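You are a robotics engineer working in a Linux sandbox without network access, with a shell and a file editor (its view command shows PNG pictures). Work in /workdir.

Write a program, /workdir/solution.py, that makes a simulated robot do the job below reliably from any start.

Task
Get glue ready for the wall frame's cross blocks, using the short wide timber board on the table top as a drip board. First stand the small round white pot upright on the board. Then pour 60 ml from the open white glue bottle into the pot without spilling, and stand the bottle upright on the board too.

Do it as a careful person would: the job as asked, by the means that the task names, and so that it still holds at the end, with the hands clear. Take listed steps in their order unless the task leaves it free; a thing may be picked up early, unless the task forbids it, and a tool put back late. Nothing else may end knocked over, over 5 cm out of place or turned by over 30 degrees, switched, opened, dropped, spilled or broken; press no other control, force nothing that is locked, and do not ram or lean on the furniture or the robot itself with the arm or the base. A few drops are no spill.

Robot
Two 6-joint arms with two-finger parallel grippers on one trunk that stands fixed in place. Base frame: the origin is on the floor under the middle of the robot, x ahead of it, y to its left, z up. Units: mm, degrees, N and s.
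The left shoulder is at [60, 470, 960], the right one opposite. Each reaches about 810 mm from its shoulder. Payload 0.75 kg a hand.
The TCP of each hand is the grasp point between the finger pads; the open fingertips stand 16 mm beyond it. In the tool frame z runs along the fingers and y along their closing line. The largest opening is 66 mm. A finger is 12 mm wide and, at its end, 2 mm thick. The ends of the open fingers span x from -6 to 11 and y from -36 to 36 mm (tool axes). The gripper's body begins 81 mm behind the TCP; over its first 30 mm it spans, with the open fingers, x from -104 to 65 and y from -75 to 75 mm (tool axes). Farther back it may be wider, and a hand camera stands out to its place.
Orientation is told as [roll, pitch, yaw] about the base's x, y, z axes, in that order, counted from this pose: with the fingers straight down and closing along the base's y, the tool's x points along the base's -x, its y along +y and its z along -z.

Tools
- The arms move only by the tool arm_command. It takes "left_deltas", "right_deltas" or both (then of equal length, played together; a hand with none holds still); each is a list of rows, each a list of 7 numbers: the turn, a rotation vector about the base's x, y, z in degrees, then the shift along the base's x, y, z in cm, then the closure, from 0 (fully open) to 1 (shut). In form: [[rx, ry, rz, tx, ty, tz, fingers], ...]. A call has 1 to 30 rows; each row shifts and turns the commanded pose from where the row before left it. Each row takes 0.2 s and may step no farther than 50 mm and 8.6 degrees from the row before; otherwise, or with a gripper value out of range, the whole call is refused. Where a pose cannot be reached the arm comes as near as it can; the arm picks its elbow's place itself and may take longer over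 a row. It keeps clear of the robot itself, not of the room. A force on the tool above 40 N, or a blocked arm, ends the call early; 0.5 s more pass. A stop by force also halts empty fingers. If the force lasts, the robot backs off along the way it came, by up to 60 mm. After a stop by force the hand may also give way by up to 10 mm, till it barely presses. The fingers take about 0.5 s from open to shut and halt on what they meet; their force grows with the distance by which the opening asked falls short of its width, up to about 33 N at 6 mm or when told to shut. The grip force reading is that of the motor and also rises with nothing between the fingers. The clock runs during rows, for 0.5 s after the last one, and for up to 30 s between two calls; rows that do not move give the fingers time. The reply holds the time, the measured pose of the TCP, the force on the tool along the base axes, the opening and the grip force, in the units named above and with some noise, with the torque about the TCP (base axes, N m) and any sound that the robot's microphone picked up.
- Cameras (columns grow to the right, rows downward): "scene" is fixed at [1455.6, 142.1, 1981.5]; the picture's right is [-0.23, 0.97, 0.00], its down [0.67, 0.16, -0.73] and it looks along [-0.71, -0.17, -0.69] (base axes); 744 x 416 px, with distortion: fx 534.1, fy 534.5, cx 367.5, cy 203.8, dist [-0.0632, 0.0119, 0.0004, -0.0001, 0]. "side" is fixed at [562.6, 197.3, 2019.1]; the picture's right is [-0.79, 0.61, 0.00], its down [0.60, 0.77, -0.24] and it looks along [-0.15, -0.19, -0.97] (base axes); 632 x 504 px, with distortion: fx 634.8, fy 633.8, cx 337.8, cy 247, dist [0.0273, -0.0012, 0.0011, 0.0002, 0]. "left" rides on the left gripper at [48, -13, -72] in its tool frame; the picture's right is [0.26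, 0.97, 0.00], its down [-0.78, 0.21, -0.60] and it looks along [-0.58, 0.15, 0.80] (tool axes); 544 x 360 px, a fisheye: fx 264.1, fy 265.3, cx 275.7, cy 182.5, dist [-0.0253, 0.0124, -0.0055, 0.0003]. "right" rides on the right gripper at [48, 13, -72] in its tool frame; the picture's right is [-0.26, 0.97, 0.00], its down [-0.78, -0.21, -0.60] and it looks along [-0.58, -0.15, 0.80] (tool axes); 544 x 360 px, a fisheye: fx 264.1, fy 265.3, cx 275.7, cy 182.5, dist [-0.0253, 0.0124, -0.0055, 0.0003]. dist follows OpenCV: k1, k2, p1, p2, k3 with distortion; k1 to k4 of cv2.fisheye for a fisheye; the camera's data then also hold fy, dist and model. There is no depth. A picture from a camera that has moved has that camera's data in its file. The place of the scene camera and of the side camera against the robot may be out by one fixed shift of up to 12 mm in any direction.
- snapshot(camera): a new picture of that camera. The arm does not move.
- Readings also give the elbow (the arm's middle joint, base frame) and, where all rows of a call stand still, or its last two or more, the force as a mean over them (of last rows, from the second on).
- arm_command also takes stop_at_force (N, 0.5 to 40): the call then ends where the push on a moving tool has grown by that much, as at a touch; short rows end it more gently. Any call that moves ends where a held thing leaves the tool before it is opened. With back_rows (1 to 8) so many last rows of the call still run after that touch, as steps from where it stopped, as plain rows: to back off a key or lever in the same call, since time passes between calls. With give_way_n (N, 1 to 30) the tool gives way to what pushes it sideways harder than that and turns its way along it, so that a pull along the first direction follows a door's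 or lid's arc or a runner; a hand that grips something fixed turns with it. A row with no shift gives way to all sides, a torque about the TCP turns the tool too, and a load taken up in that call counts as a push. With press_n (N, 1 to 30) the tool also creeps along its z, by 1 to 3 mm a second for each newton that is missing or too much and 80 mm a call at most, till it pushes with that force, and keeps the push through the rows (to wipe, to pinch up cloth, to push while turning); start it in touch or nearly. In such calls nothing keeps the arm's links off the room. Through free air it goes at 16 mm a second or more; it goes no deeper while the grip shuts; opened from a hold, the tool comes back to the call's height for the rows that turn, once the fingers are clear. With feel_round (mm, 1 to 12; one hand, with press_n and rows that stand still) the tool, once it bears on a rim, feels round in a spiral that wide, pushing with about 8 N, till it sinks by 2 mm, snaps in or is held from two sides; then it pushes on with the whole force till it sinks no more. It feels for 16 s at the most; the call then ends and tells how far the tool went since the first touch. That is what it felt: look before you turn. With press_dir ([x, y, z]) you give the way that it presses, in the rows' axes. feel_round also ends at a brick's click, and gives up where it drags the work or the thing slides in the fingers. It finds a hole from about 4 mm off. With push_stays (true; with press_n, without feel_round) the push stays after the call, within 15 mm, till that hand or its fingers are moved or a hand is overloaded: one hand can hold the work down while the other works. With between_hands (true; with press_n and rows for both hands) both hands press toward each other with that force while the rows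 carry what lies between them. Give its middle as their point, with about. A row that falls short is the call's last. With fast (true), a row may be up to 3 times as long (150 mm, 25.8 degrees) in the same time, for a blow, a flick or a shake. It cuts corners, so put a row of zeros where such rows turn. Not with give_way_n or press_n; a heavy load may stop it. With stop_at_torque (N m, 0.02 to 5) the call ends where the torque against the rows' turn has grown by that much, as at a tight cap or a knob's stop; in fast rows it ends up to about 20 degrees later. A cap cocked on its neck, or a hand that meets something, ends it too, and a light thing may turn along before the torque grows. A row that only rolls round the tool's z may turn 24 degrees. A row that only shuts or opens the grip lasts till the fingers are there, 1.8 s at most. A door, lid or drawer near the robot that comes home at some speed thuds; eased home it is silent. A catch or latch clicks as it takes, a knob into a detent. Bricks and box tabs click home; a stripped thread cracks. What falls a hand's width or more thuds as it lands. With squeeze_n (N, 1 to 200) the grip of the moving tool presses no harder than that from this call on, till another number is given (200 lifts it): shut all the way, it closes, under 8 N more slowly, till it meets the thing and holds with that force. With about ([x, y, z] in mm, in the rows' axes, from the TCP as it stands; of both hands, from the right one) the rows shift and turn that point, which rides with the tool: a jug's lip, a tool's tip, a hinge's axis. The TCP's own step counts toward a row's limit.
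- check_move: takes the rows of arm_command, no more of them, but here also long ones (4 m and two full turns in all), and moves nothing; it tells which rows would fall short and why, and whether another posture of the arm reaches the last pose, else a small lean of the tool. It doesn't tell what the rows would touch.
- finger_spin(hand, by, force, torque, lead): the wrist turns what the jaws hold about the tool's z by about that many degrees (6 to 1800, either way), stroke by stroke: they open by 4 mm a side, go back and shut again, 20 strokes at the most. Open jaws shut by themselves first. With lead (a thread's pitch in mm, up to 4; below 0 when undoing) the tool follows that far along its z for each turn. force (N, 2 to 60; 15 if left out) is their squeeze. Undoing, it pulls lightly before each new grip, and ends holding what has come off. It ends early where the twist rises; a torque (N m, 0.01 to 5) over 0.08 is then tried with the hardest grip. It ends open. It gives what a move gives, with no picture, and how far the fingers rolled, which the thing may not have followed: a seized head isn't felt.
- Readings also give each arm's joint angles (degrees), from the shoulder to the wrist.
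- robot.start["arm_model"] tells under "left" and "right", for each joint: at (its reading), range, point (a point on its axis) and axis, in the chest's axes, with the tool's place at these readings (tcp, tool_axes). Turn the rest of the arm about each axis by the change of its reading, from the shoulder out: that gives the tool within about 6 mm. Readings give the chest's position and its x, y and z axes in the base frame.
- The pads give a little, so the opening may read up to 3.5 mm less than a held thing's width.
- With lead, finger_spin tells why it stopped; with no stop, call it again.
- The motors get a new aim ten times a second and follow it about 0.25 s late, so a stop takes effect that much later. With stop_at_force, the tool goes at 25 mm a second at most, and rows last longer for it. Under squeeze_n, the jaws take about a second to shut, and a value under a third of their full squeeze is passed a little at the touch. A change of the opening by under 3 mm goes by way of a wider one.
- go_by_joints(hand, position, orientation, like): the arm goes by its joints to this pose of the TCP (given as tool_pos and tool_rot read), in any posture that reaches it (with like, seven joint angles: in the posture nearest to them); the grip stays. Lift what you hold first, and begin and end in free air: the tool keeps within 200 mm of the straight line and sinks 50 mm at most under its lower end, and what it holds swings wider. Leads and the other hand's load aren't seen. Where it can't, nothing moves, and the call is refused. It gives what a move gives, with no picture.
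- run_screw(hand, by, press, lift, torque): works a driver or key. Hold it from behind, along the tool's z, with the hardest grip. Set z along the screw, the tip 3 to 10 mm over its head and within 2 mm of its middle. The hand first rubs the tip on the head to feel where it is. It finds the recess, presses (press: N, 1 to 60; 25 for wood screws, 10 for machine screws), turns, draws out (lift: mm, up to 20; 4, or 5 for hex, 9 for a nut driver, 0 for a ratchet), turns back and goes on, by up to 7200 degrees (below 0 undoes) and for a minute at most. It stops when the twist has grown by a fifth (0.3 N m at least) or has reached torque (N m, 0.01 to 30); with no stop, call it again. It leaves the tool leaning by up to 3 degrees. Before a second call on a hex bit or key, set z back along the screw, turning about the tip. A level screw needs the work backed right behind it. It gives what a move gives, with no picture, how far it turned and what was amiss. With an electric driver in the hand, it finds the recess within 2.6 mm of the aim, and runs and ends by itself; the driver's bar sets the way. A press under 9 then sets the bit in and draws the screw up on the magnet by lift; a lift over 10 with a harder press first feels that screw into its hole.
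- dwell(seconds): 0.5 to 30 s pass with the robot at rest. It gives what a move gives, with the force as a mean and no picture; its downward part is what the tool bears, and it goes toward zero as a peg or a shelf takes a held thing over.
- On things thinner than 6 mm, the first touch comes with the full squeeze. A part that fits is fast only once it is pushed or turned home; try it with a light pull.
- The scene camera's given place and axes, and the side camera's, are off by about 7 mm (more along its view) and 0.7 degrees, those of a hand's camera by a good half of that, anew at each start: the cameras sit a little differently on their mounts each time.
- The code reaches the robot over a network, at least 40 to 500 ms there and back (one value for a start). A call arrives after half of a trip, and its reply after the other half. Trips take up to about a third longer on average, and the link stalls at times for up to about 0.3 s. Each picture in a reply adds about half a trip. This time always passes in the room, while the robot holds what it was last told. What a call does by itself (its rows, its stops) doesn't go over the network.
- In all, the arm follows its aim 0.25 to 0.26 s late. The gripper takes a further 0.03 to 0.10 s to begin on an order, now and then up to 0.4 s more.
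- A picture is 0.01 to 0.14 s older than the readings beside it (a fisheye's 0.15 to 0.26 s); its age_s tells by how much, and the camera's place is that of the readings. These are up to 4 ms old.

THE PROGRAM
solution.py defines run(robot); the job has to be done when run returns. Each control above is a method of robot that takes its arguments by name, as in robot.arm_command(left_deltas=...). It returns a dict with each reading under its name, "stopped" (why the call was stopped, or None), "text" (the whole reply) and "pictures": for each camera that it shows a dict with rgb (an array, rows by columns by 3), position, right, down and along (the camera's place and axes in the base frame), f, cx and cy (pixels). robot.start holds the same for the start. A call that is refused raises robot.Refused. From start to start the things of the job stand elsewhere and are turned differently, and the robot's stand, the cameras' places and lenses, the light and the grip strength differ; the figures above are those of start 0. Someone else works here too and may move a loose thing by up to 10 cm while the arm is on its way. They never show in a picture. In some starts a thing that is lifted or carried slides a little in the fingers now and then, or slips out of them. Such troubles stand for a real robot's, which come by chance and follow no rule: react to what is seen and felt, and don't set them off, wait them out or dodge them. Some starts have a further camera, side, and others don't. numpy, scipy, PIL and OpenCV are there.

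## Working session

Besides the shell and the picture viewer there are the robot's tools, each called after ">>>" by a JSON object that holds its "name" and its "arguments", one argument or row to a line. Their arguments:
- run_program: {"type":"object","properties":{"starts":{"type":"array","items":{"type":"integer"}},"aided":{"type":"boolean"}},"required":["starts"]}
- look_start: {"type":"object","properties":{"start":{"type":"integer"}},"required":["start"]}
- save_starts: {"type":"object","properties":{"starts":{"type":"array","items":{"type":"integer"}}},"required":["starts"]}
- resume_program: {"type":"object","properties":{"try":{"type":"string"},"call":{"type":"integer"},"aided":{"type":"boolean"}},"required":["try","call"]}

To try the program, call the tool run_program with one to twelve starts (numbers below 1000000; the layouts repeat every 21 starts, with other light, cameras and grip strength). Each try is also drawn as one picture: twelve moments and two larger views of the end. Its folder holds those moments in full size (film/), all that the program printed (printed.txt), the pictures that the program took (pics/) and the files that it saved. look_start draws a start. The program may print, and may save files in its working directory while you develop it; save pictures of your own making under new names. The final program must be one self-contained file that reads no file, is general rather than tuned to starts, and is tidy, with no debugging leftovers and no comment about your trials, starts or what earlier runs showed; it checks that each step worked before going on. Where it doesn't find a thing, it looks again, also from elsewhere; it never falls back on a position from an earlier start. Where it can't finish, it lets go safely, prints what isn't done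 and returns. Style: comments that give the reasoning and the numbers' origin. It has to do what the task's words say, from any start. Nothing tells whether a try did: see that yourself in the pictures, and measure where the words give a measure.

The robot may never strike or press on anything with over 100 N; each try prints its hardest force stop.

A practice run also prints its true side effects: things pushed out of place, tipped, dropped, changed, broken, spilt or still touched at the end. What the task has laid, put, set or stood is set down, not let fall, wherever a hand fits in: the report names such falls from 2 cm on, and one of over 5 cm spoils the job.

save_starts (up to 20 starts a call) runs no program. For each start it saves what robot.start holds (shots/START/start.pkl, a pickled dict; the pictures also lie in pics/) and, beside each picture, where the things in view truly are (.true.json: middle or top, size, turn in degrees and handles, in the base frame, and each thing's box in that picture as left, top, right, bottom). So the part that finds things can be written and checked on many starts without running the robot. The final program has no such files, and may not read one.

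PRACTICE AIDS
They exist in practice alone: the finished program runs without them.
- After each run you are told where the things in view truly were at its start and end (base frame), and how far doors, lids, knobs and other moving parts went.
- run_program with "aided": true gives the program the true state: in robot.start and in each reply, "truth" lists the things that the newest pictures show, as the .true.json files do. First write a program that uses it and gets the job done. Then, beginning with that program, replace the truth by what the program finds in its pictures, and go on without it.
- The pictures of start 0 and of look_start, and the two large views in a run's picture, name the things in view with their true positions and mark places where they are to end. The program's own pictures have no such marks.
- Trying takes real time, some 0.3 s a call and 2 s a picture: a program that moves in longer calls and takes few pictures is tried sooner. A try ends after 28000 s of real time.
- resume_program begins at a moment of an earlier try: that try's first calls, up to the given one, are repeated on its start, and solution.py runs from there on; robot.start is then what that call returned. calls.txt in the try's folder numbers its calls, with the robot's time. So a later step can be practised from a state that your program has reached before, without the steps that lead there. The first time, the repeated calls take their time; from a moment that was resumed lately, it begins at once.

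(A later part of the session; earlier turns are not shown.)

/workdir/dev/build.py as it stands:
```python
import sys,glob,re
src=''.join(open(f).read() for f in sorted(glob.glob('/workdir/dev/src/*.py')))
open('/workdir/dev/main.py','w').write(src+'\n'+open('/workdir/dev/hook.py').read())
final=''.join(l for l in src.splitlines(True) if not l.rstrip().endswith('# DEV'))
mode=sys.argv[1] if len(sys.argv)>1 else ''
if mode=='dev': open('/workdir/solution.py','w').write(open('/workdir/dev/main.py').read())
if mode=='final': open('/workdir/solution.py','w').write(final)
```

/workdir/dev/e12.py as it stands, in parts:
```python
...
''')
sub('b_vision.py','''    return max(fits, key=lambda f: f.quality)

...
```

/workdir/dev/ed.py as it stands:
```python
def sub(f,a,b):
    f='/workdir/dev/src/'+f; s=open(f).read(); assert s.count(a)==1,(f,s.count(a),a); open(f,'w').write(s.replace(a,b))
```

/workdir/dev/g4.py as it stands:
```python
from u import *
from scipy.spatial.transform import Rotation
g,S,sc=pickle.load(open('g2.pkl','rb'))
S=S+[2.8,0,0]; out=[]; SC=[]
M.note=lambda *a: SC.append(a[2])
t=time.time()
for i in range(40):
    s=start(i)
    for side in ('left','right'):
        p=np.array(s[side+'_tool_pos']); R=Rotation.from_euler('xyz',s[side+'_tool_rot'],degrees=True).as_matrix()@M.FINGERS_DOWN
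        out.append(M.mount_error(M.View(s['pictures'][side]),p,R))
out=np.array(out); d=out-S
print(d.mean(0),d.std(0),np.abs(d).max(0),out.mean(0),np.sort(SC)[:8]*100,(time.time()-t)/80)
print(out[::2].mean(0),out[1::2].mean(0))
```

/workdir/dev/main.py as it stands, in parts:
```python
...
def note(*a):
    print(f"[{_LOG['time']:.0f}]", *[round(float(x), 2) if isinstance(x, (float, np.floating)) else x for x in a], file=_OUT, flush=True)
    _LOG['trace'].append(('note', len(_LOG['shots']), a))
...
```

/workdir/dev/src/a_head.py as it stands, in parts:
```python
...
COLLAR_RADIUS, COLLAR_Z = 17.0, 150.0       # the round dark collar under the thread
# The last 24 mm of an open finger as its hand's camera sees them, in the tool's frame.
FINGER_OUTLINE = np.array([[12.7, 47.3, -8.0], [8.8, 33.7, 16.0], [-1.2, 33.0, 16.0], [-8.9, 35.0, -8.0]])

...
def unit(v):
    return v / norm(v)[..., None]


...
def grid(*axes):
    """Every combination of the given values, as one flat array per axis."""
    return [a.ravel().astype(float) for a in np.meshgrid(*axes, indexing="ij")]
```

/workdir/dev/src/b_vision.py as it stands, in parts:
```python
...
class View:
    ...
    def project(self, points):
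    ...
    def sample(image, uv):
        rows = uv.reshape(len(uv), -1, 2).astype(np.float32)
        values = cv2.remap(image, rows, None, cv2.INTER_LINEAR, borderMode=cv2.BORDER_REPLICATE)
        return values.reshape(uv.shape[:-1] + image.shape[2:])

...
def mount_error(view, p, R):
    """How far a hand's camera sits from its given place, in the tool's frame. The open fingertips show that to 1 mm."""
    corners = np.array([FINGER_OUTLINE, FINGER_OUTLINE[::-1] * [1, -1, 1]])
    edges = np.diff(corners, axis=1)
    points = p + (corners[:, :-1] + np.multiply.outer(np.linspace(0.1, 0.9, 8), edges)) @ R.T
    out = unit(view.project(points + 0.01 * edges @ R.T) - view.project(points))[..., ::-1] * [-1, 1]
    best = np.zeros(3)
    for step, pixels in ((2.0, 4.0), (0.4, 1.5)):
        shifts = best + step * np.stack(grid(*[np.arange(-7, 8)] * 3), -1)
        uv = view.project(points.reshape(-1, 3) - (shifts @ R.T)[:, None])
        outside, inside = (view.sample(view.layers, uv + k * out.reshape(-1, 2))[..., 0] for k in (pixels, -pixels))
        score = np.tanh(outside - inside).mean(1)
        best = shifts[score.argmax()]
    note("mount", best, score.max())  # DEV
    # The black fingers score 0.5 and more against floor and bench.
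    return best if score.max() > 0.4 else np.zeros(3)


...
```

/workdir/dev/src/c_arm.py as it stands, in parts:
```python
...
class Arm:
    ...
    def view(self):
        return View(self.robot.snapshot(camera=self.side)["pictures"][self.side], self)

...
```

```bash
cd /workdir/dev; sed -i 's/\[8.8, 33.7, 16.0\]/[9.0, 33.2, 16.0]/' src/a_head.py; python3 build.py; echo 'for k in np.argsort(-M.norm(d))[:5]: print(k//2,k%2,d[k],S[k],SC[k])' >> g4.py; python3 g4.py
```

```text
[ 0.2 -0.  -0.6] [0.4 0.5 1. ] [2.7 3.  5.6] [ 0.2  0.6 -0.8] [47.4 48.5 52.5 52.6 53.4 54.1 54.6 54.8] 0.04351013600826263
[ 0.   0.6 -2. ] [0.4 0.7 0.3]
8 1 [ 2.7  3.  -5.5] [-5.5 -3.8  5.5] 0.5408036
38 0 [ 2.4 -2.7 -5.3] [-2.  -1.8  0.5] 0.54624647
0 0 [ 1.8 -2.1 -5.6] [-2.2  1.8  2. ] 0.48483217
25 0 [ 0.2 -0.2 -1.1] [-0.2 -1.  -2.5] 0.57041585
11 1 [ 0.2  0.3 -1. ] [4.5 2.5 3. ] 0.70978767
```

```bash
cd /workdir/dev; python3 - <<'E'
from ed import sub
sub('b_vision.py','''    corners = np.array([FINGER_OUTLINE, FINGER_OUTLINE[::-1] * [1, -1, 1]])
    edges = np.diff(corners, axis=1)
    points = p + (corners[:, :-1] + np.multiply.outer(np.linspace(0.1, 0.9, 8), edges)) @ R.T
    out = unit(view.project(points + 0.01 * edges @ R.T) - view.project(points))[..., ::-1] * [-1, 1]
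''','''    corners = p + np.vstack([FINGER_OUTLINE, FINGER_OUTLINE[::-1] * [1, -1, 1]]) @ R.T
    along = np.linspace(corners[::2], corners[1::2], 13)
    points = along[:-1].reshape(-1, 3)
    out = unit(np.diff(view.project(along), axis=0)).reshape(-1, 2)[:, ::-1] * [-1, 1]
''')
sub('b_vision.py','''        uv = view.project(points.reshape(-1, 3) - (shifts @ R.T)[:, None])
        outside, inside = (view.sample(view.layers, uv + k * out.reshape(-1, 2))[..., 0] for k in (pixels, -pixels))
''','''        uv = view.project(points - (shifts @ R.T)[:, None])
        outside, inside = (view.sample(view.layers, uv + k * out)[..., 0] for k in (pixels, -pixels))
''')
sub('a_head.py','[9.0, 33.2, 16.0]','[8.8, 34.0, 16.0]')
sub('a_head.py',"# The last 24 mm of an open finger as its hand's camera sees them, in the tool's frame.","# The two edges that bound the last 24 mm of an open finger as its hand's camera sees it, in the tool's frame.")
E
python3 build.py; python3 g4.py
```

```text
[-0.   0.   0.1] [0.3 0.4 1. ] [2.7 3.  7. ] [ 0.   0.7 -0.1] [51.1 52.5 52.9 54.  54.3 54.3 54.3 56.3] 0.042491677403450015
[-0.2  0.8 -1.2] [0.3 0.5 1. ]
6 0 [-2.7  3.   7. ] [-5.7  1.8  3. ] 0.51074904
29 1 [-0.4 -0.3  2.2] [2.8 0.8 3. ] 0.5750875
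38 0 [ 0.4 -0.2  1.9] [-2.  -1.8  0.5] 0.5400378
8 1 [-0.1 -0.2  1.7] [-5.5 -3.8  5.5] 0.5289946
15 1 [-0.3 -0.2  1.2] [0.3 0.2 2. ] 0.7579561
```

```bash
cd /workdir/dev; python3 - <<'E'
from ed import sub
sub('b_vision.py','''    best = np.zeros(3)
    for step, pixels in ((2.0, 4.0), (0.4, 1.5)):
        shifts = best + step * np.stack(grid(*[np.arange(-7, 8)] * 3), -1)
        uv = view.project(points - (shifts @ R.T)[:, None])
        outside, inside = (view.sample(view.layers, uv + k * out)[..., 0] for k in (pixels, -pixels))
        score = np.tanh(outside - inside).mean(1)
        best = shifts[score.argmax()]
    note("mount", best, score.max())  # DEV
    # The black fingers score 0.5 and more against floor and bench.
    return best if score.max() > 0.4 else np.zeros(3)
''','''    shifts = np.stack(grid(*[np.arange(-13, 14)] * 3), -1)
    uv = view.project(points - (shifts @ R.T)[:, None])
    outside, inside = (view.sample(view.layers, uv + pixels * out)[..., 0] for pixels in (1.8, -1.8))
    score = np.tanh(2 * (outside - inside)).mean(1)
    note("mount", shifts[score.argmax()], score.max())  # DEV
    # The black fingers score 0.7 and more against floor and bench.
    return shifts[score.argmax()] if score.max() > 0.6 else np.zeros(3)
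''')
E
python3 build.py; python3 g4.py
```

```text
[ 0. -0.  0.] [0.4 0.4 1.3] [2.5 2.8 8. ] [ 0.1  0.6 -0.2] [78.7 79.9 80.  80.8 81.1 81.1 81.5 81.5] 0.13441556990146636
[-0.2  0.8 -1.2] [0.3 0.5 0.7]
19 0 [-2.5  2.8  8. ] [-0.5 -0.8 -1. ] 0.8109754
38 0 [-0.  -0.2  2.5] [-2.  -1.8  0.5] 0.81545925
39 0 [-0.5  0.2  2. ] [ 0.5 -1.2 -7. ] 0.9377637
10 0 [ 0.5 -0.2 -2. ] [ 6.5 -5.8 -5. ] 0.8582547
5 0 [ 0.5  0.  -2. ] [1.5 1.  2. ] 0.85392004
```

```bash
cd /workdir/dev; sed -i 's/\[12.7, 47.3, -8.0\]/[14.6, 54.0, -20.0]/; s/\[-8.9, 35.0, -8.0\]/[-12.7, 36.0, -20.0]/; s/last 24 mm/last 36 mm/' src/a_head.py; python3 build.py; python3 g4.py; sed -i 's/corners\[1::2\], 13)/corners[1::2], 17)/' src/b_vision.py;  python3 build.py; python3 g4.py
```

```text
[ 0.1 -0.1 -0.4] [0.4 0.4 1. ] [2.  2.2 4.5] [ 0.2  0.6 -0.6] [77.7 77.8 81.1 81.3 82.2 82.5 83.4 83.5] 0.15367053151130677
[-0.   0.7 -1.9] [0.3 0.5 0.6]
38 0 [ 2.  -2.2 -4.5] [-2.  -1.8  0.5] 0.8216355
30 0 [ 0.7 -0.5 -2. ] [-0.7 -0.5  1. ] 0.86383986
20 0 [ 0.7 -0.2 -2. ] [ 2.3  2.2 -1. ] 0.9120638
26 0 [ 0.5 -0.2 -2. ] [-0.5  0.2 -1. ] 0.89941645
5 0 [ 0.5  0.  -2. ] [1.5 1.  2. ] 0.86764973
[ 0.1 -0.1 -0.3] [0.4 0.4 1. ] [2.  2.2 3.5] [ 0.1  0.6 -0.5] [77.8 78.  80.5 82.1 82.1 82.8 83.6 84.1] 0.19609526693820953
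[-0.1  0.7 -1.6] [0.4 0.5 0.6]
38 0 [ 2.  -2.2 -3.5] [-2.  -1.8  0.5] 0.82118416
12 0 [ 0.5 -0.2 -2. ] [-4.5  1.2 -2. ] 0.8677769
26 0 [ 0.5 -0.2 -2. ] [-0.5  0.2 -1. ] 0.8980105
11 0 [ 0.5  0.  -2. ] [-2.5  5.   0. ] 0.8790863
5 0 [ 0.5  0.  -2. ] [1.5 1.  2. ] 0.8689406
```

```bash
cd /workdir/dev; sed -i 's/The open fingertips show that to 1 mm/The open fingers show that to 2 mm/; s/score 0.7 and more against/score 0.75 and more against/' src/b_vision.py; python3 build.py dev; cat n.sh
```

```text
#!/bin/bash
# short notes
grep -v "update pot #[0-9]* q 0.[4-7]" /workdir/runs/$1/notes.txt | grep -v "pulse\|held 0 bottle #[0-9]* q 0.[345].* yaw .* tilt \[ *-*[01]\.[0-9]* *-*[01]\.[0-9]* *\]" | awk '/ roll /{r++; if(r>3 && $0 !~ /ml [1-9]/) next} {print}' | cut -c1-${2:-170}
```

>>> {"name": "run_program", "arguments": {
  "starts": [10,43,45,48,57,53],
  "aided": true
}}

```text
start 10: the program ran to its end; ended at 408 s after 226 calls; force stops 0; side effects: none; picture: runs/026_start10/film.png
truly, at the start (base frame, mm): glue pot middle [599.0, -259.0, 923.0], turned -3.0 degrees; dusty timber offcut middle [645.0, 58.0, 919.0], turned -169.0 degrees; glue bottle middle [590.0, 232.0, 984.0], turned 28.0 degrees
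truly, at the end (base frame, mm): glue pot middle [565.0, 29.0, 961.0], turned -2.0 degrees; dusty timber offcut middle [645.0, 58.0, 919.0], turned -169.0 degrees; glue bottle middle [669.0, 77.0, 1022.0], turned -45.0 degrees
truly, parts that move: clamp screw turns from 0 (shut) to 5400 (open) degrees: 0 at the start, 0 to 0 on the way, 0 at the end; clamp pad slides from 0 (shut) to 60 (open) mm: 0 at the start, 0 to 0 on the way, 0 at the end
Trouble: the pot is not where it was.
Trouble: the pot stands over the board's edge.
Done: pot and bottle stand on the board, with 60 ml of glue in the pot.

start 43: the program ran to its end; ended at 263 s after 157 calls; force stops 0; side effects: none; picture: runs/026_start43/film.png
truly, at the start (base frame, mm): glue pot middle [628.0, -324.0, 923.0], turned 37.0 degrees; dusty timber offcut middle [568.0, -49.0, 919.0], turned -20.0 degrees; glue bottle middle [527.0, 220.0, 984.0], turned -114.0 degrees
truly, at the end (base frame, mm): glue pot middle [587.0, -51.0, 961.0], turned 35.0 degrees; dusty timber offcut middle [568.0, -49.0, 919.0], turned -20.0 degrees; glue bottle middle [486.0, -41.0, 1022.0], turned -36.0 degrees
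truly, parts that move: clamp screw turns from 0 (shut) to 5400 (open) degrees: 0 at the start, 0 to 0 on the way, 0 at the end; clamp pad slides from 0 (shut) to 60 (open) mm: 0 at the start, 0 to 0 on the way, 0 at the end
Done: pot and bottle stand on the board, with 60 ml of glue in the pot.

start 45: the program ran to its end; ended at 245 s after 156 calls; force stops 0; side effects: none; picture: runs/026_start45/film.png
truly, at the start (base frame, mm): glue pot middle [535.0, -322.0, 923.0], turned -22.0 degrees; dusty timber offcut middle [556.0, -82.0, 919.0], turned 1.0 degrees; glue bottle middle [591.0, 192.0, 984.0], turned -28.0 degrees
truly, at the end (base frame, mm): glue pot middle [573.0, -84.0, 961.0], turned 38.0 degrees; dusty timber offcut middle [556.0, -82.0, 919.0], turned 1.0 degrees; glue bottle middle [477.0, -94.0, 1022.0], turned -36.0 degrees
truly, parts that move: clamp screw turns from 0 (shut) to 5400 (open) degrees: 0 at the start, 0 to 0 on the way, 0 at the end; clamp pad slides from 0 (shut) to 60 (open) mm: 0 at the start, 0 to 0 on the way, 0 at the end
Done: pot and bottle stand on the board, with 62 ml of glue in the pot.

start 48: the program ran to its end; ended at 252 s after 143 calls; force stops 0; side effects: none; picture: runs/026_start48/film.png
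truly, at the start (base frame, mm): glue pot middle [536.0, -396.0, 923.0], turned 151.0 degrees; dusty timber offcut middle [463.0, -222.0, 919.0], turned 3.0 degrees; glue bottle middle [523.0, 10.0, 984.0], turned 130.0 degrees
truly, at the end (base frame, mm): glue pot middle [378.0, -191.0, 961.0], turned 177.0 degrees; dusty timber offcut middle [463.0, -222.0, 919.0], turned 3.0 degrees; glue bottle middle [464.0, -199.0, 1022.0], turned 107.0 degrees
truly, parts that move: clamp screw turns from 0 (shut) to 5400 (open) degrees: 0 at the start, 0 to 0 on the way, 0 at the end; clamp pad slides from 0 (shut) to 60 (open) mm: 0 at the start, 0 to 0 on the way, 0 at the end
Done: pot and bottle stand on the board, with 62 ml of glue in the pot.

start 57: the program ran to its end; ended at 359 s after 177 calls; force stops 0; side effects: spilled 7 ml or g; something was spilt; picture: runs/026_start57/film.png
truly, at the start (base frame, mm): glue pot middle [523.0, -407.0, 923.0], turned 57.0 degrees; dusty timber offcut middle [595.0, -114.0, 919.0], turned 155.0 degrees; glue bottle middle [521.0, 188.0, 984.0], turned -11.0 degrees
truly, at the end (base frame, mm): glue pot middle [510.0, -78.0, 961.0], turned 80.0 degrees; dusty timber offcut middle [595.0, -114.0, 919.0], turned 155.0 degrees; glue bottle middle [584.0, -81.0, 1022.0], turned -58.0 degrees
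truly, parts that move: clamp screw turns from 0 (shut) to 5400 (open) degrees: 0 at the start, 0 to 0 on the way, 0 at the end; clamp pad slides from 0 (shut) to 60 (open) mm: 0 at the start, 0 to 0 on the way, 0 at the end
Done: pot and bottle stand on the board, with 63 ml of glue in the pot.

start 53: the program ran to its end; ended at 268 s after 158 calls; force stops 0; side effects: none; picture: runs/026_start53/film.png
truly, at the start (base frame, mm): glue pot middle [639.0, -244.0, 923.0], turned -89.0 degrees; dusty timber offcut middle [537.0, 76.0, 919.0], turned 89.0 degrees; glue bottle middle [521.0, 363.0, 984.0], turned -38.0 degrees
truly, at the end (base frame, mm): glue pot middle [532.0, 18.0, 961.0], turned -38.0 degrees; dusty timber offcut middle [537.0, 76.0, 919.0], turned 89.0 degrees; glue bottle middle [542.0, 126.0, 1022.0], turned -20.0 degrees
truly, parts that move: clamp screw turns from 0 (shut) to 5400 (open) degrees: 0 at the start, 0 to 0 on the way, 0 at the end; clamp pad slides from 0 (shut) to 60 (open) mm: 0 at the start, 0 to 0 on the way, 0 at the end
Done: pot and bottle stand on the board, with 61 ml of glue in the pot.
```

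```bash
cd /workdir/dev; cut -c1-190 ../runs/026_start57/notes.txt
```

```text
[0] mount [ 0. -1. -3.] 0.93
[0] mount [ 5. -1. -6.] 0.95
[3] located board [-7.4 -1.8  0. ] [0.42, 0.44, 0.15]
[3] located pot [-6.6 -2.2  0. ] [0.37, 0.42]
[3] located bottle [-9.4 -1.7  0. ] [0.31, 0.37]
[20] inspect [0.66, 0.66, 0.66, 0.66, 0.17] board #6 q 0.55 err [-17.1  -0.6 -15.2] yaw -1.49 tilt [-0.2  1.4]
[20] aim [-0.7 11.5 -4.6]
[31] inspect [0.58] pot #7 q 0.45 err [ 12.4 -28.1  24.7] yaw  tilt [ 7.1 -4.1]
[31] aim [55.9 19.6  6.6]
[36] inspect [0.56, 0.56] pot #8 q 0.43 err [ -2.7 -11.8   2.7] yaw  tilt [-0.  -0.4]
[36] aim [ 3.3  2.2 -2.6]
[36] plan pot 60 -1 3.73
[48] update pot #9 q 0.41 err [ -3.2 -12.5   1.2] yaw  tilt [ 8.7 -0.2]
[52] confirm pot #10 q 0.32 err [ 9.6 -7.6  9.3] yaw  tilt [-0.2 -2. ]
[59] width 4.1
[62] set_down [-14.2 317.5  -6.3] lean 8.82 11 slant 0.0 error [ 0.7  4.6 -1.2] margin 52.5 stretch 536.66
[67] update board #11 q 0.52 err [-6.5 -2.5 -0.7] yaw -1.55 tilt [0.1 0.1]
[67] held 0 pot #11 q 0.63 err [-4.7  2.1 16.6] yaw  tilt [ 4.1 -8.1]
[67] set_down [-0.7 -3.3  4.3] lean 8.48 9 slant 0.0 error [-2.3  5.  -0.5] margin 52.5 stretch 557.75
[71] update board #12 q 0.52 err [-6.  -2.5 -0.3] yaw -1.59 tilt [-0.   0.1]
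[71] held 0 pot #12 q 0.59 err [-4.2  2.   9.8] yaw  tilt [ 0.4 -2.2]
[71] set_down [-5.8  3.9  4. ] lean 2.06 3 slant 0.0 error [ 1.8  1.2 -0.6] margin 52.5 stretch 559.12
[74] update board #13 q 0.52 err [-6.  -2.6 -0.3] yaw -1.61 tilt [-0.  0.]
[74] held 0 pot #13 q 0.6 err [-3.4  2.1  8.7] yaw  tilt [ 0.2 -0.6]
[74] set_down [-0.6  0.8  0.6] lean 0.44 2 slant 5.0 error [2.5 1.  0.9] margin 52.5 stretch 552.81
[84] touch at -2.12 8.67 [ 0.3 -2.   0.6 -0.1 -0.3 -0.1]
[91] update board #14 q 0.51 err [-5.8 -2.5 -0.3] yaw -1.61 tilt [-0.   0.1]
[91] ranged 16.1 0.52
[91] on board pot #14 q 0.53 err [-1.8 -2.  10.1] yaw  tilt [1.1 0.4]
[91] STANDS pot spare 16.76 true margin 51.45
[97] inspect [0.45, 0.45, 0.45] bottle #15 q 0.4 err [ -1.7 -15.3  -5.7] yaw -0.36 tilt [0.6 3.6]
[97] aim [-6.3 13.5  9.7]
[97] plan bottle [ 18.  348.6  10. ]
[123] update bottle #16 q 0.44 err [14.8  6.1 12.3] yaw -0.74 tilt [-1.4 -3. ]
[129] update bottle #17 q 0.46 err [-11.7  -4.   -1.9] yaw 0.39 tilt [-0.  -0.7]
[135] width 40.6
[135] collar -4.0 -2.0 0.8
[138] collar 0.0 -2.0 0.81
[150] inspect [0.52, 0.52] pot #20 q 0.54 err [ 27.8 -35.   22. ] yaw  tilt [6.9 2.8]
[150] aim [24.2 31.2 -6.6]
[155] inspect [0.76, 0.76] pot #21 q 0.53 err [ 12.9 -17.7   1.5] yaw  tilt [ 0.4 -0.3]
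[155] aim [1.7 5.6 1.1]
[155] collar 0.0 -2.0 0.81
[162] collar -2.0 -1.0 0.82
[169] collar -2.0 -1.0 0.79
[169] update pot #25 q 0.55 err [ 10.  -17.2   0.1] yaw  tilt [0.1 0. ]
[169] held 0 bottle #25 q 0.34 err [47.1 49.5 16.9] yaw 1.84 tilt [0.6 1.1]
[169] roll 62.0 tilt 60.69 61 mouth [ 25.3 -17.4   0. ] error [  1.7 -22.3  -5. ] str 567.53 ml 0.0
[175] collar -1.0 -1.0 0.74
[175] update pot #27 q 0.56 err [ 10.1 -17.2  -0. ] yaw  tilt [0. 0.]
[175] held 0 bottle #27 q 0.27 err [44.2 43.9 26.8] yaw 1.02 tilt [ 3.3 -0.7]
[175] roll 62.0 tilt 63.74 61 mouth [-1.9 -8.4  0. ] error [  1.3 -28.8   1.6] str 534.84 ml 0.0
[179] collar -2.0 0.0 0.75
[179] update pot #29 q 0.54 err [ 10.2 -17.2  -0.1] yaw  tilt [0. 0.]
[179] held 0 bottle #29 q 0.23 err [23.3 57.3 29.4] yaw 3.38 tilt [-5.2  1.2]
[179] roll 68.0 tilt 64.87 67 mouth [-26.7  12.    0. ] error [-23.3 -19.5  -3.4] str 525.68 ml 0.0
[185] collar -2.0 -1.0 0.8
[185] update pot #31 q 0.55 err [ 10.1 -17.6   0.2] yaw  tilt [ 0. -0.]
[185] held 0 bottle #31 q 0.28 err [31.9 55.2 14.5] yaw 1.57 tilt [-2.3 -0. ]
[185] roll 68.0 tilt 62.42 67 mouth [9.2 2.3 0. ] error [-13.3 -19.1  -9.1] str 551.86 ml 0.0
[190] collar -2.0 -1.0 0.79
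[190] update pot #33 q 0.56 err [ 10.2 -17.8   0.1] yaw  tilt [0. 0.]
[190] held 0 bottle #33 q 0.28 err [46.6 61.1  3.7] yaw 2.78 tilt [-2.3 -0.9]
[190] roll 74.0 tilt 66.67 73 mouth [12.2  6.   0. ] error [ -0.6 -14.1 -17.1] str 550.1 ml 0.0
[194] collar -2.0 0.0 0.69
[194] update pot #35 q 0.55 err [ 10.2 -17.8  -0. ] yaw  tilt [0. 0.]
[194] held 0 bottle #35 q 0.32 err [35.  67.2 -9.8] yaw 5.68 tilt [-6.9  1.5]
[194] roll 74.0 tilt 59.78 72 mouth [-11.6  11.1   0. ] error [-13.3  -8.7 -28.5] str 548.18 ml 0.0
[200] collar -2.0 -1.0 0.78
[200] update pot #37 q 0.54 err [ 10.3 -17.8  -0.3] yaw  tilt [-0.  0.]
[200] held 0 bottle #37 q 0.37 err [ 45.   69.5 -20.1] yaw 7.88 tilt [4.5 1.5]
[200] roll 74.0 tilt 63.0 72 mouth [12.6  5.9  0. ] error [ -2.2   0.5 -26.4] str 567.68 ml 0.0
[204] collar -1.0 0.0 0.64
[204] update pot #39 q 0.54 err [ 10.4 -18.   -0. ] yaw  tilt [0. 0.]
[204] held 0 bottle #39 q 0.26 err [ 37.5  65.5 -37.1] yaw 6.14 tilt [-7.4  1.9]
[204] roll 80.0 tilt 62.1 79 mouth [-8.1 -8.9  0. ] error [-12.4 -13.1 -47.4] str 563.1 ml 0.0
[209] collar -2.0 -1.0 0.76
[209] update pot #41 q 0.54 err [ 10.5 -17.9  -0.1] yaw  tilt [-0.  0.]
[209] held 0 bottle #41 q 0.37 err [ 47.8  78.4 -28.3] yaw 9.77 tilt [ 6.1 -1.4]
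[209] roll 80.0 tilt 67.34 78 mouth [10.3 15.7  0. ] error [ -1.    6.  -25.7] str 568.91 ml 0.0
[215] collar -1.0 0.0 0.65
[215] update pot #43 q 0.52 err [ 10.6 -18.    0. ] yaw  tilt [ 0. -0.]
[215] held 0 bottle #43 q 0.35 err [ 34.6  74.3 -38.4] yaw 10.51 tilt [-9.3 -0.8]
[215] roll 80.0 tilt 59.5 78 mouth [-13.2  -4.5   0. ] error [-13.5  -3.9 -48.2] str 568.03 ml 0.0
[220] collar -1.0 0.0 0.63
[220] update pot #45 q 0.54 err [ 10.5 -18.    0.1] yaw  tilt [-0. -0.]
[220] held 0 bottle #45 q 0.37 err [ 48.5  65.4 -43.1] yaw 9.64 tilt [-0.4 -1.7]
[220] roll 86.0 tilt 65.57 84 mouth [ 8.9 -1.2  0. ] error [ -3.8  -4.6 -39.1] str 578.32 ml 0.0
[226] collar -4.0 -1.0 0.65
[226] update pot #47 q 0.5 err [ 10.6 -18.    0. ] yaw  tilt [-0.  0.]
[226] held 0 bottle #47 q 0.21 err [ 56.5  64.1 -29.6] yaw 5.32 tilt [ 4.3 -0.1]
[226] roll 92.0 tilt 71.73 90 mouth [-2.5 -4.   0. ] error [ -3.8  -4.6 -39.1] str 571.04 ml 39.91
[231] collar -4.0 0.0 0.62
[231] update pot #49 q 0.5 err [ 10.6 -18.    0.1] yaw  tilt [-0. -0.]
[231] held 0 bottle #49 q 0.32 err [ 48.9  70.3 -39.8] yaw 7.81 tilt [1.9 1.7]
[231] ML 52.19 depth 92.18 mouth [4.8 5.  0. ]
[235] pulse 90.52 88
[241] collar -5.0 0.0 0.67
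[241] update pot #51 q 0.51 err [ 10.8 -17.9   0.1] yaw  tilt [-0. -0.]
[241] held 0 bottle #51 q 0.31 err [ 48.3  74.1 -35.1] yaw 9.36 tilt [ 2.5 -1.1]
[241] ML 52.14 depth 90.68 mouth [6.3 8.6 0. ]
[246] pulse 91.65 89
[251] collar -4.0 -1.0 0.66
[251] update pot #53 q 0.51 err [ 10.7 -17.9   0.1] yaw  tilt [-0. -0.]
[251] held 0 bottle #53 q 0.37 err [ 57.8  88.5 -36.8] yaw 5.7 tilt [0.7 0.5]
[251] ML 55.01 depth 91.64 mouth [13.6 21.   0. ]
[260] pulse 92.89 91
[265] collar -4.0 0.0 0.61
[265] update pot #55 q 0.49 err [ 10.8 -18.   -0. ] yaw  tilt [-0.  0.]
[265] held 0 bottle #55 q 0.34 err [ 46.9  80.9 -49.2] yaw 5.39 tilt [-2.8  7. ]
[265] ML 63.31 depth 92.08 mouth [-9.7 -8.9  0. ]
[279] inspect [0.36, 0.35, 0.22] board #56 q 0.43 err [  4.9 -23.2   4.7] yaw -6.7 tilt [ 8.8 -4.1]
[279] ranged 24.16 0.39
[279] aim [53.9 14.9 18.1]
[285] inspect [0.29, 0.35, 0.35, 0.31] board #57 q 0.42 err [ 22.6 -16.3  -5.2] yaw -5.86 tilt [1.1 2. ]
[285] ranged 21.17 0.41
[285] aim [ 2.5 18.1  1.3]
[285] on board pot #57 q 0.41 err [ 3.6 -0.4  8.5] yaw  tilt [0.3 1.4]
[285] collar 1.0 -2.0 0.82
[285] held 0 bottle #58 q 0.39 err [16.5 -0.4 -1.4] yaw 3.62 tilt [10.2  0.3]
[285] set_down [  21.3 -108.3  -55.9] lean 9.39 1 slant 8.75 error [ 5.6 14.9 -4.4] margin 40.0 stretch 591.35
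[298] collar 1.0 -2.0 0.81
[298] update board #60 q 0.4 err [-2.3 -3.   0.2] yaw -5.91 tilt [ 0. -0.]
[298] ranged 14.89 0.4
[298] held 0 bottle #60 q 0.43 err [11.8 -3.7  8.7] yaw -0.3 tilt [-2.4 -7.8]
[298] set_down [-5.5 16.5 -6.5] lean 15.77 15 slant 8.75 error [-10.7   9.1  -1.7] margin 40.0 stretch 586.04
[304] collar 1.0 -2.0 0.81
[304] update board #62 q 0.41 err [-2.  -2.8 -0.1] yaw -5.9 tilt [0. 0.]
[304] ranged 13.31 0.4
[304] held 0 bottle #62 q 0.4 err [14.  -5.3  4.3] yaw -4.25 tilt [3.2 0.1]
[304] set_down [ 2.2 -0.2  0.3] lean 6.4 6 slant 7.0 error [-11.7   4.5  -2.6] margin 40.0 stretch 585.8
[325] touch at -4.8 14.19 [ 0.  -0.3  0.1  0.2  0.2  0. ]
[333] update board #63 q 0.4 err [-1.4 -3.  -0.3] yaw -5.86 tilt [-0.  0.]
[333] ranged 11.98 0.38
[333] on board bottle #63 q 0.36 err [17.3 15.5 -5.4] yaw -8.23 tilt [0.6 1.6]
[333] STANDS bottle spare 3.81 true margin 44.74
[357] located board [-7.4 -2.   0. ] [0.39, 0.39, 0.35, 0.35]
[357] located pot [-8.7 -1.8  0. ] [0.26, 0.25, 0.29, 0.29]
[357] located bottle [-7.4 -1.2  0. ] [0.56, 0.56, 0.78, 0.78]
```

```bash
cd /workdir/dev; ./n.sh 026_start10 | head -90; grep -h "mount\|width" ../runs/026_*/notes.txt
```

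```text
[0] mount [2. 2. 4.] 0.91
[0] mount [ 7. -6. -6.] 0.9
[3] located board [14.7 11.3  0. ] [0.4, 0.29]
[3] located pot [12.   9.2  0. ] [0.38, 0.45]
[3] located bottle [16.8 13.8  0. ] [0.29, 0.29, 0.31]
[16] inspect [0.62, 0.61, 0.61, 0.61] board #6 q 0.56 err [13.3  2.3 -9.2] yaw -0.5 tilt [-5.2  4.1]
[16] aim [25.6 37.4 11.6]
[22] inspect [0.61, 0.61, 0.61, 0.59] board #7 q 0.51 err [-6.6  6.9  2.7] yaw 0.29 tilt [ 1.4 -2.5]
[22] aim [ 2.   7.  -6.3]
[33] inspect [0.59, 0.59] pot #8 q 0.46 err [-5.1 11.4 -8.2] yaw  tilt [-3.3 -0.1]
[33] aim [-17.9  -1.8 -13.7]
[33] plan pot 55 1 22.61
[46] update pot #9 q 0.15 err [36.7 46.5 10.9] yaw  tilt [-1.9 -2.4]
[46] update pot #9 q 0.14 err [37.9 51.7  6.6] yaw  tilt [-3.2 -2.2]
[46] update pot #9 q 0.25 err [  7.1  32.9 -13.3] yaw  tilt [2.4 0.7]
[48] confirm pot #10 q 0.16 err [ 9.5 32.4  7.4] yaw  tilt [-3.1  0.8]
[48] TROUBLE the pot is not where it was
[64] located board [14.7 11.2  0. ] [0.6, 0.6, 0.44, 0.44]
[64] located pot [11.6  8.9  0. ] [0.36, 0.48]
[64] located bottle [16.1 13.3  0. ] [0.45, 0.45, 0.45, 0.43, 0.43]
[81] inspect [0.66, 0.66, 0.65, 0.65] board #13 q 0.58 err [ 10.3  -0.4 -10.9] yaw -0.48 tilt [-5.   4.2]
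[81] aim [ 9.9 42.8 15.5]
[84] inspect [0.62, 0.62, 0.61, 0.61] board #14 q 0.53 err [-3.   9.2  3.4] yaw 0.22 tilt [ 1.  -2.2]
[84] aim [ 0.7  2.5 -6.5]
[94] inspect [0.61, 0.61] pot #15 q 0.48 err [-3.8 11.4 -9.1] yaw  tilt [-3.2  0.4]
[94] aim [-20.9  -2.7 -11.3]
[94] plan pot 55 -1 14.97
[108] confirm pot #17 q 0.35 err [11.8  6.8  2. ] yaw  tilt [0.2 0.3]
[111] width 3.9
[113] set_down [-42.9 367.    8.9] lean 3.5 6 slant 15.0 error [12.   2.   4.7] margin 52.5 stretch 575.83
[120] update board #18 q 0.49 err [15.5 12.8 -0.1] yaw 0.2 tilt [0. 0.]
[120] held 0 pot #18 q 0.54 err [22.8 20.3 22.5] yaw  tilt [ 9.2 -1.8]
[120] set_down [-15.2  -6.7  -8.8] lean 22.29 23 slant 20.0 error [26.4  4.5  7.4] margin 52.5 stretch 569.33
[123] update board #19 q 0.51 err [15.4 12.5 -0.1] yaw 0.2 tilt [0. 0.]
[123] held 0 pot #19 q 0.51 err [23.6 21.9 25.3] yaw  tilt [0.9 0.4]
[123] set_down [ 1.2 -1.7 -0.5] lean 20.39 21 slant 20.0 error [25.8  5.1  5.6] margin 52.5 stretch 570.25
[131] touch at -2.08 6.49 [ 0.3 -0.5  0.6 -0.3 -0.6 -0. ]
[137] update board #20 q 0.5 err [15.4 12.5 -0. ] yaw 0.27 tilt [-0. -0.]
[137] ranged 14.73 0.53
[137] on board pot #20 q 0.53 err [21.3 16.   9.1] yaw  tilt [0.5 1.1]
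[137] STANDS pot spare -4.4 true margin 31.74
[137] TROUBLE the pot stands over the board's edge
[155] located board [15.  11.5  0. ] [0.38, 0.38, 0.29, 0.29, 0.15]
[155] located pot [13.9 11.6  0. ] [0.71, 0.7, 0.8, 0.8]
[155] located bottle [16.2 13.4  0. ] [0.45, 0.45, 0.45, 0.44, 0.44]
[172] inspect [0.44, 0.44, 0.44, 0.44] board #23 q 0.45 err [ -7.   11.4 -17.3] yaw 0.7 tilt [-1.6 -1.4]
[172] ranged 11.67 0.53
[172] aim [-27.3 -11.4  -5.5]
[172] on board pot #23 q 0.53 err [17.5 12.1  9.4] yaw  tilt [-0.9  0.3]
[172] STANDS pot spare -4.08 true margin 31.74
[181] inspect [0.65, 0.64, 0.64, 0.64] board #24 q 0.57 err [ 10.4  -0.  -11. ] yaw -0.63 tilt [-5.2  4.2]
[181] ranged -34.77 0.16
[181] aim [16.4 40.1 14.6]
[185] inspect [0.56, 0.56, 0.56, 0.56] board #25 q 0.5 err [-0.4  9.7  2.4] yaw -0.11 tilt [ 0.5 -1.6]
[185] ranged 16.33 0.53
[185] aim [ 6.1  0.4 -9.4]
[190] inspect [0.83, 0.83] pot #26 q 0.58 err [-7.9 10.8 -8.5] yaw  tilt [-3.7 -1.4]
[190] aim [-18.1  -5.3 -13.5]
[190] plan pot 50 -1 26.32
[203] confirm pot #28 q 0.4 err [17.4 10.7  1.7] yaw  tilt [-0.3  0.9]
[207] width 5.5
[209] set_down [24.3 13.3 -0.8] lean 3.8 1 slant 10.0 error [14.9  4.7  2.1] margin 52.5 stretch 577.33
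[211] update board #29 q 0.49 err [17.5 13.8 -0.3] yaw -0.25 tilt [0.2 0. ]
[211] held 0 pot #29 q 0.58 err [22.3 19.4 11. ] yaw  tilt [5.  3.8]
[211] set_down [-7.1  0.5 -0.7] lean 10.85 10 slant 10.0 error [28.1  3.5  1.8] margin 52.5 stretch 574.17
[213] update board #30 q 0.49 err [17.5 12.8 -0.3] yaw -0.25 tilt [0.1 0. ]
[213] held 0 pot #30 q 0.58 err [21.  17.4 14.1] yaw  tilt [ 2.  -1.6]
[213] set_down [-0.7 -0.1 -0.3] lean 12.58 12 slant 15.0 error [28.8  1.7 -0.8] margin 52.5 stretch 564.89
[223] touch at -6.15 8.58 [ 0.1 -0.5  0.5 -0.8 -0.6  0.8]
[228] update board #31 q 0.5 err [17.3 12.2 -0.2] yaw -0.24 tilt [ 0.1 -0. ]
[228] ranged 14.18 0.55
[228] on board pot #31 q 0.55 err [19.6 13.4  9.3] yaw  tilt [0.9 0.5]
[228] STANDS pot spare 14.99 true margin 50.94
[232] inspect [0.5, 0.5] bottle #32 q 0.44 err [ 6.7 -8.3 -2.2] yaw -1.68 tilt [-3.   3.5]
[232] aim [ 9.  39.8  5. ]
[244] inspect [0.49, 0.49, 0.49] bottle #33 q 0.44 err [15.9 14.5  1.4] yaw -0.0 tilt [-0.2  0.1]
[244] aim [ 4.5 -2.6 -1.9]
[244] plan bottle [ 1.7 23.  15. ]
[269] update bottle #34 q 0.44 err [ 4.  16.  -1.2] yaw -1.32 tilt [-2.8 -1.4]
[271] update bottle #35 q 0.46 err [16.9 10.9 -0.1] yaw -1.43 tilt [-0.2 -0.8]
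[275] width 42.2
[275] collar 1.0 0.0 0.77
[277] collar -1.0 0.0 0.8
[287] inspect [0.87, 0.87] pot #38 q 0.6 err [-10.3  11.6  -8.5] yaw  tilt [-3.1 -1.7]
[287] aim [-15.4 -20.  -14.3]
[290] inspect [0.89, 0.89, 0.88] pot #39 q 0.61 err [11.8 12.1  1.7] yaw  tilt [-0.2 -0.4]
[290] aim [ 6.3 -3.8 -1.2]
[290] collar -1.0 0.0 0.8
[294] collar -1.0 0.0 0.81
[300] collar -1.0 0.0 0.7
[0] mount [2. 2. 4.] 0.91
[0] mount [ 7. -6. -6.] 0.9
[111] width 3.9
[207] width 5.5
[275] width 42.2
[0] mount [-1.  0.  1.] 0.91
[0] mount [ 1.  3. -6.] 0.91
[49] width 4.4
[122] width 42.7
[0] mount [-5.  0.  0.] 0.93
[0] mount [ 0.  3. -2.] 0.96
[52] width 3.6
[108] width 41.0
[0] mount [ 0.  4. -4.] 0.97
[0] mount [ 5.  1. -8.] 0.82
[52] width 2.9
[112] width 41.0
[0] mount [3. 2. 0.] 0.92
[0] mount [-1.  2. -2.] 0.88
[53] width 3.9
[124] width 40.9
[0] mount [ 0. -1. -3.] 0.93
[0] mount [ 5. -1. -6.] 0.95
[59] width 4.1
[135] width 40.6
```

```bash
cd /workdir/dev; cat sh.py; python3 sh.py 3 400f 026_start57:25,27,29,35,39,47
```

```text
from u import *
# sh.py cols size[f] run:k,k,k ...
cols=int(sys.argv[1]); full=sys.argv[2].endswith('f'); size=int(sys.argv[2].rstrip('f')); ims=[]
for a in sys.argv[3:]:
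    run,ks=a.split(':'); L=log(run)
    ims+=[drawn(L,int(k),size,full) for k in ks.split(',')]
cv2.imwrite('/workdir/dev/v.png',mont(ims,cols))
```

View /workdir/dev/v.png

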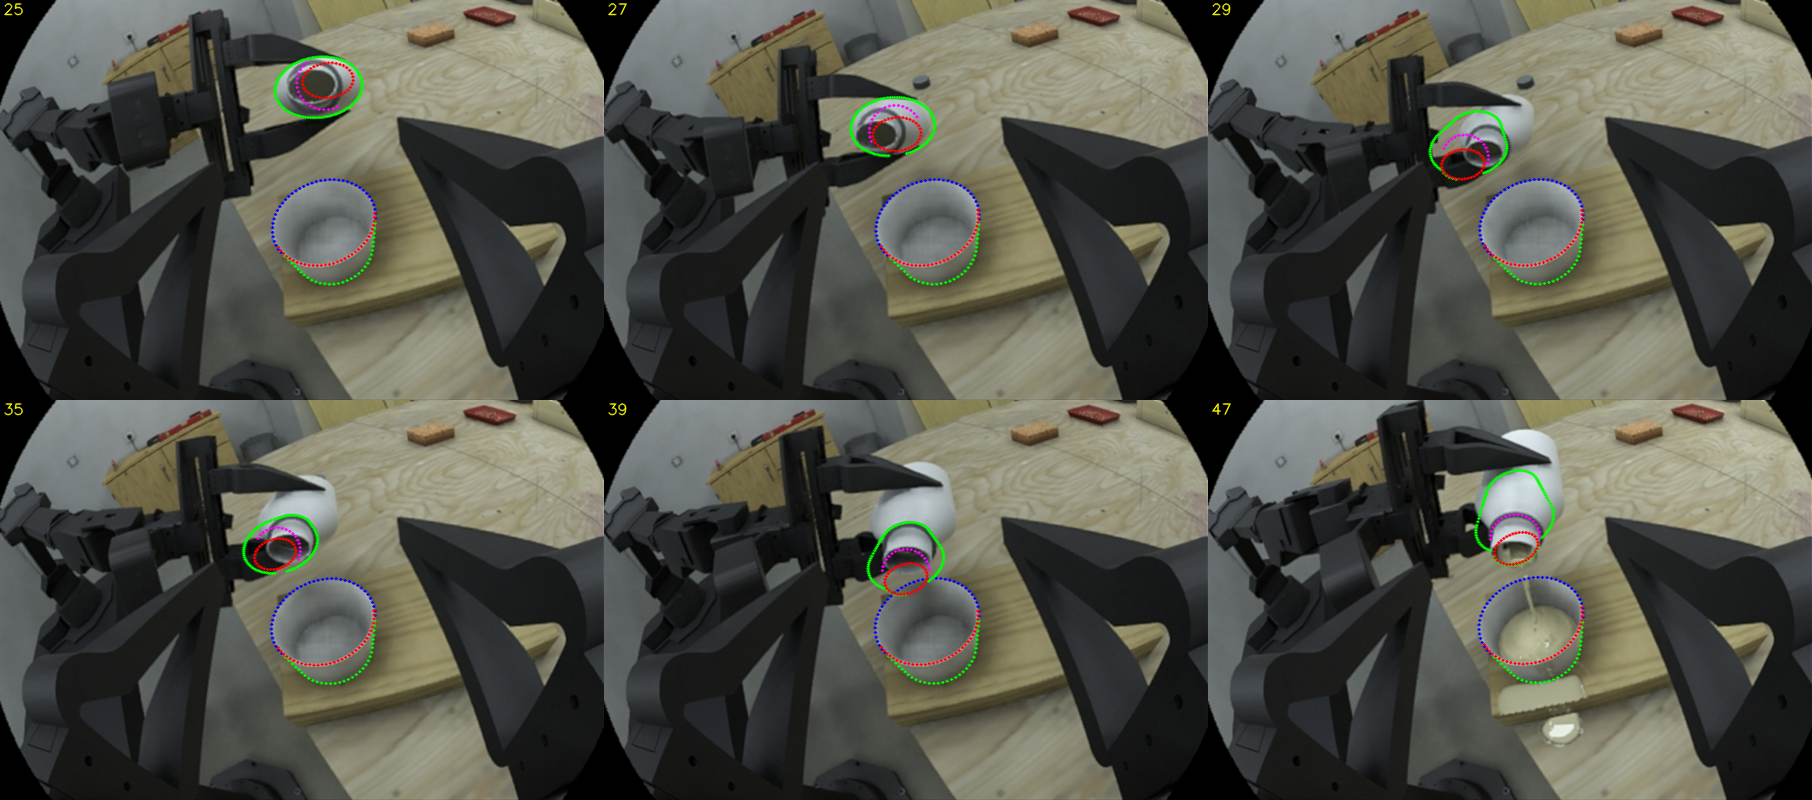

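```bash
cd /workdir/dev; python3 sh.py 3 400f 026_start57:24,34,46 026_start43:22,32,40; grep -h " roll " ../runs/02[56]_*/notes.txt | awk '{print $3, $5, $6, $5-$6}' | awk '{printf "%s:%.0f ", $1,$4} $1==62&&p!=62{printf "\n"} {p=$1}'; cat inhand.py
```

```text
62.0:-0 
62.0:-1 68.0:2 74.0:0 80.0:1 82.31:1 84.62:2 86.92:2 89.23:2 91.54:2 93.85:2 62.0:-4 
62.0:-3 62.0:-0 68.0:1 74.0:1 80.0:0 82.31:1 84.62:1 86.92:1 89.23:2 91.54:3 93.85:3 62.0:-1 
62.0:1 68.0:1 74.0:1 76.31:2 78.62:1 80.92:2 83.23:2 85.54:2 62.0:-4 
62.0:-3 68.0:-2 74.0:-3 80.0:-5 82.31:-4 84.62:-3 86.92:-3 62.0:-1 
68.0:3 74.0:2 80.0:-2 86.0:-5 88.31:-5 90.62:-7 92.92:-6 62.0:2 
68.0:1 74.0:1 76.31:1 78.62:2 80.92:2 83.23:2 85.54:2 62.0:-1 
68.0:1 74.0:1 76.31:1 78.62:-5 80.92:2 83.23:-5 85.54:-7 87.85:-8 62.0:-1 
68.0:1 74.0:1 80.0:-4 86.0:-6 88.31:-6 90.62:-6 92.92:-8 62.0:-1 
62.0:-1 68.0:-1 74.0:0 80.0:1 82.31:1 84.62:1 86.92:2 89.23:-4 91.54:-6 93.85:-6 96.15:-7 62.0:-0 
68.0:2 74.0:-0 76.31:2 78.62:3 80.92:3 83.23:3 85.54:3 87.85:2 62.0:-5 
62.0:-9 68.0:-4 74.0:1 76.31:1 78.62:2 80.92:2 83.23:2 85.54:2 87.85:2 62.0:-0 
62.0:3 68.0:-2 68.0:-5 74.0:-6 74.0:-12 74.0:-9 80.0:-17 80.0:-11 80.0:-18 86.0:-18 92.0:-18 from u import *
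from scipy.spatial.transform import Rotation
for run in sys.argv[1:]:
    L=log(run); print(run)
    for k,s in enumerate(L['shots']):
        r=s['r']
        for side,name,wr in (('left','glue bottle',(20,55)),('right','glue pot',(1,12))):
            w=r[side+'_gripper_width']; t=s['truth'].get(name)
            if t and wr[0]<w<wr[1]:
                p=np.array(r[side+'_tool_pos']); R=Rotation.from_euler('xyz',r[side+'_tool_rot'],degrees=True).as_matrix()@M.FINGERS_DOWN
                print(k,s['cam'],'t%.0f'%r['time'],side,'w',w,'F',r[side+'_finger_force'],'centre in tool',(np.array(t['centre'])-p)@R,'tilt',t['tilt'],'tool x tilt %.0f'%M.lean(-R[:,0]))
```

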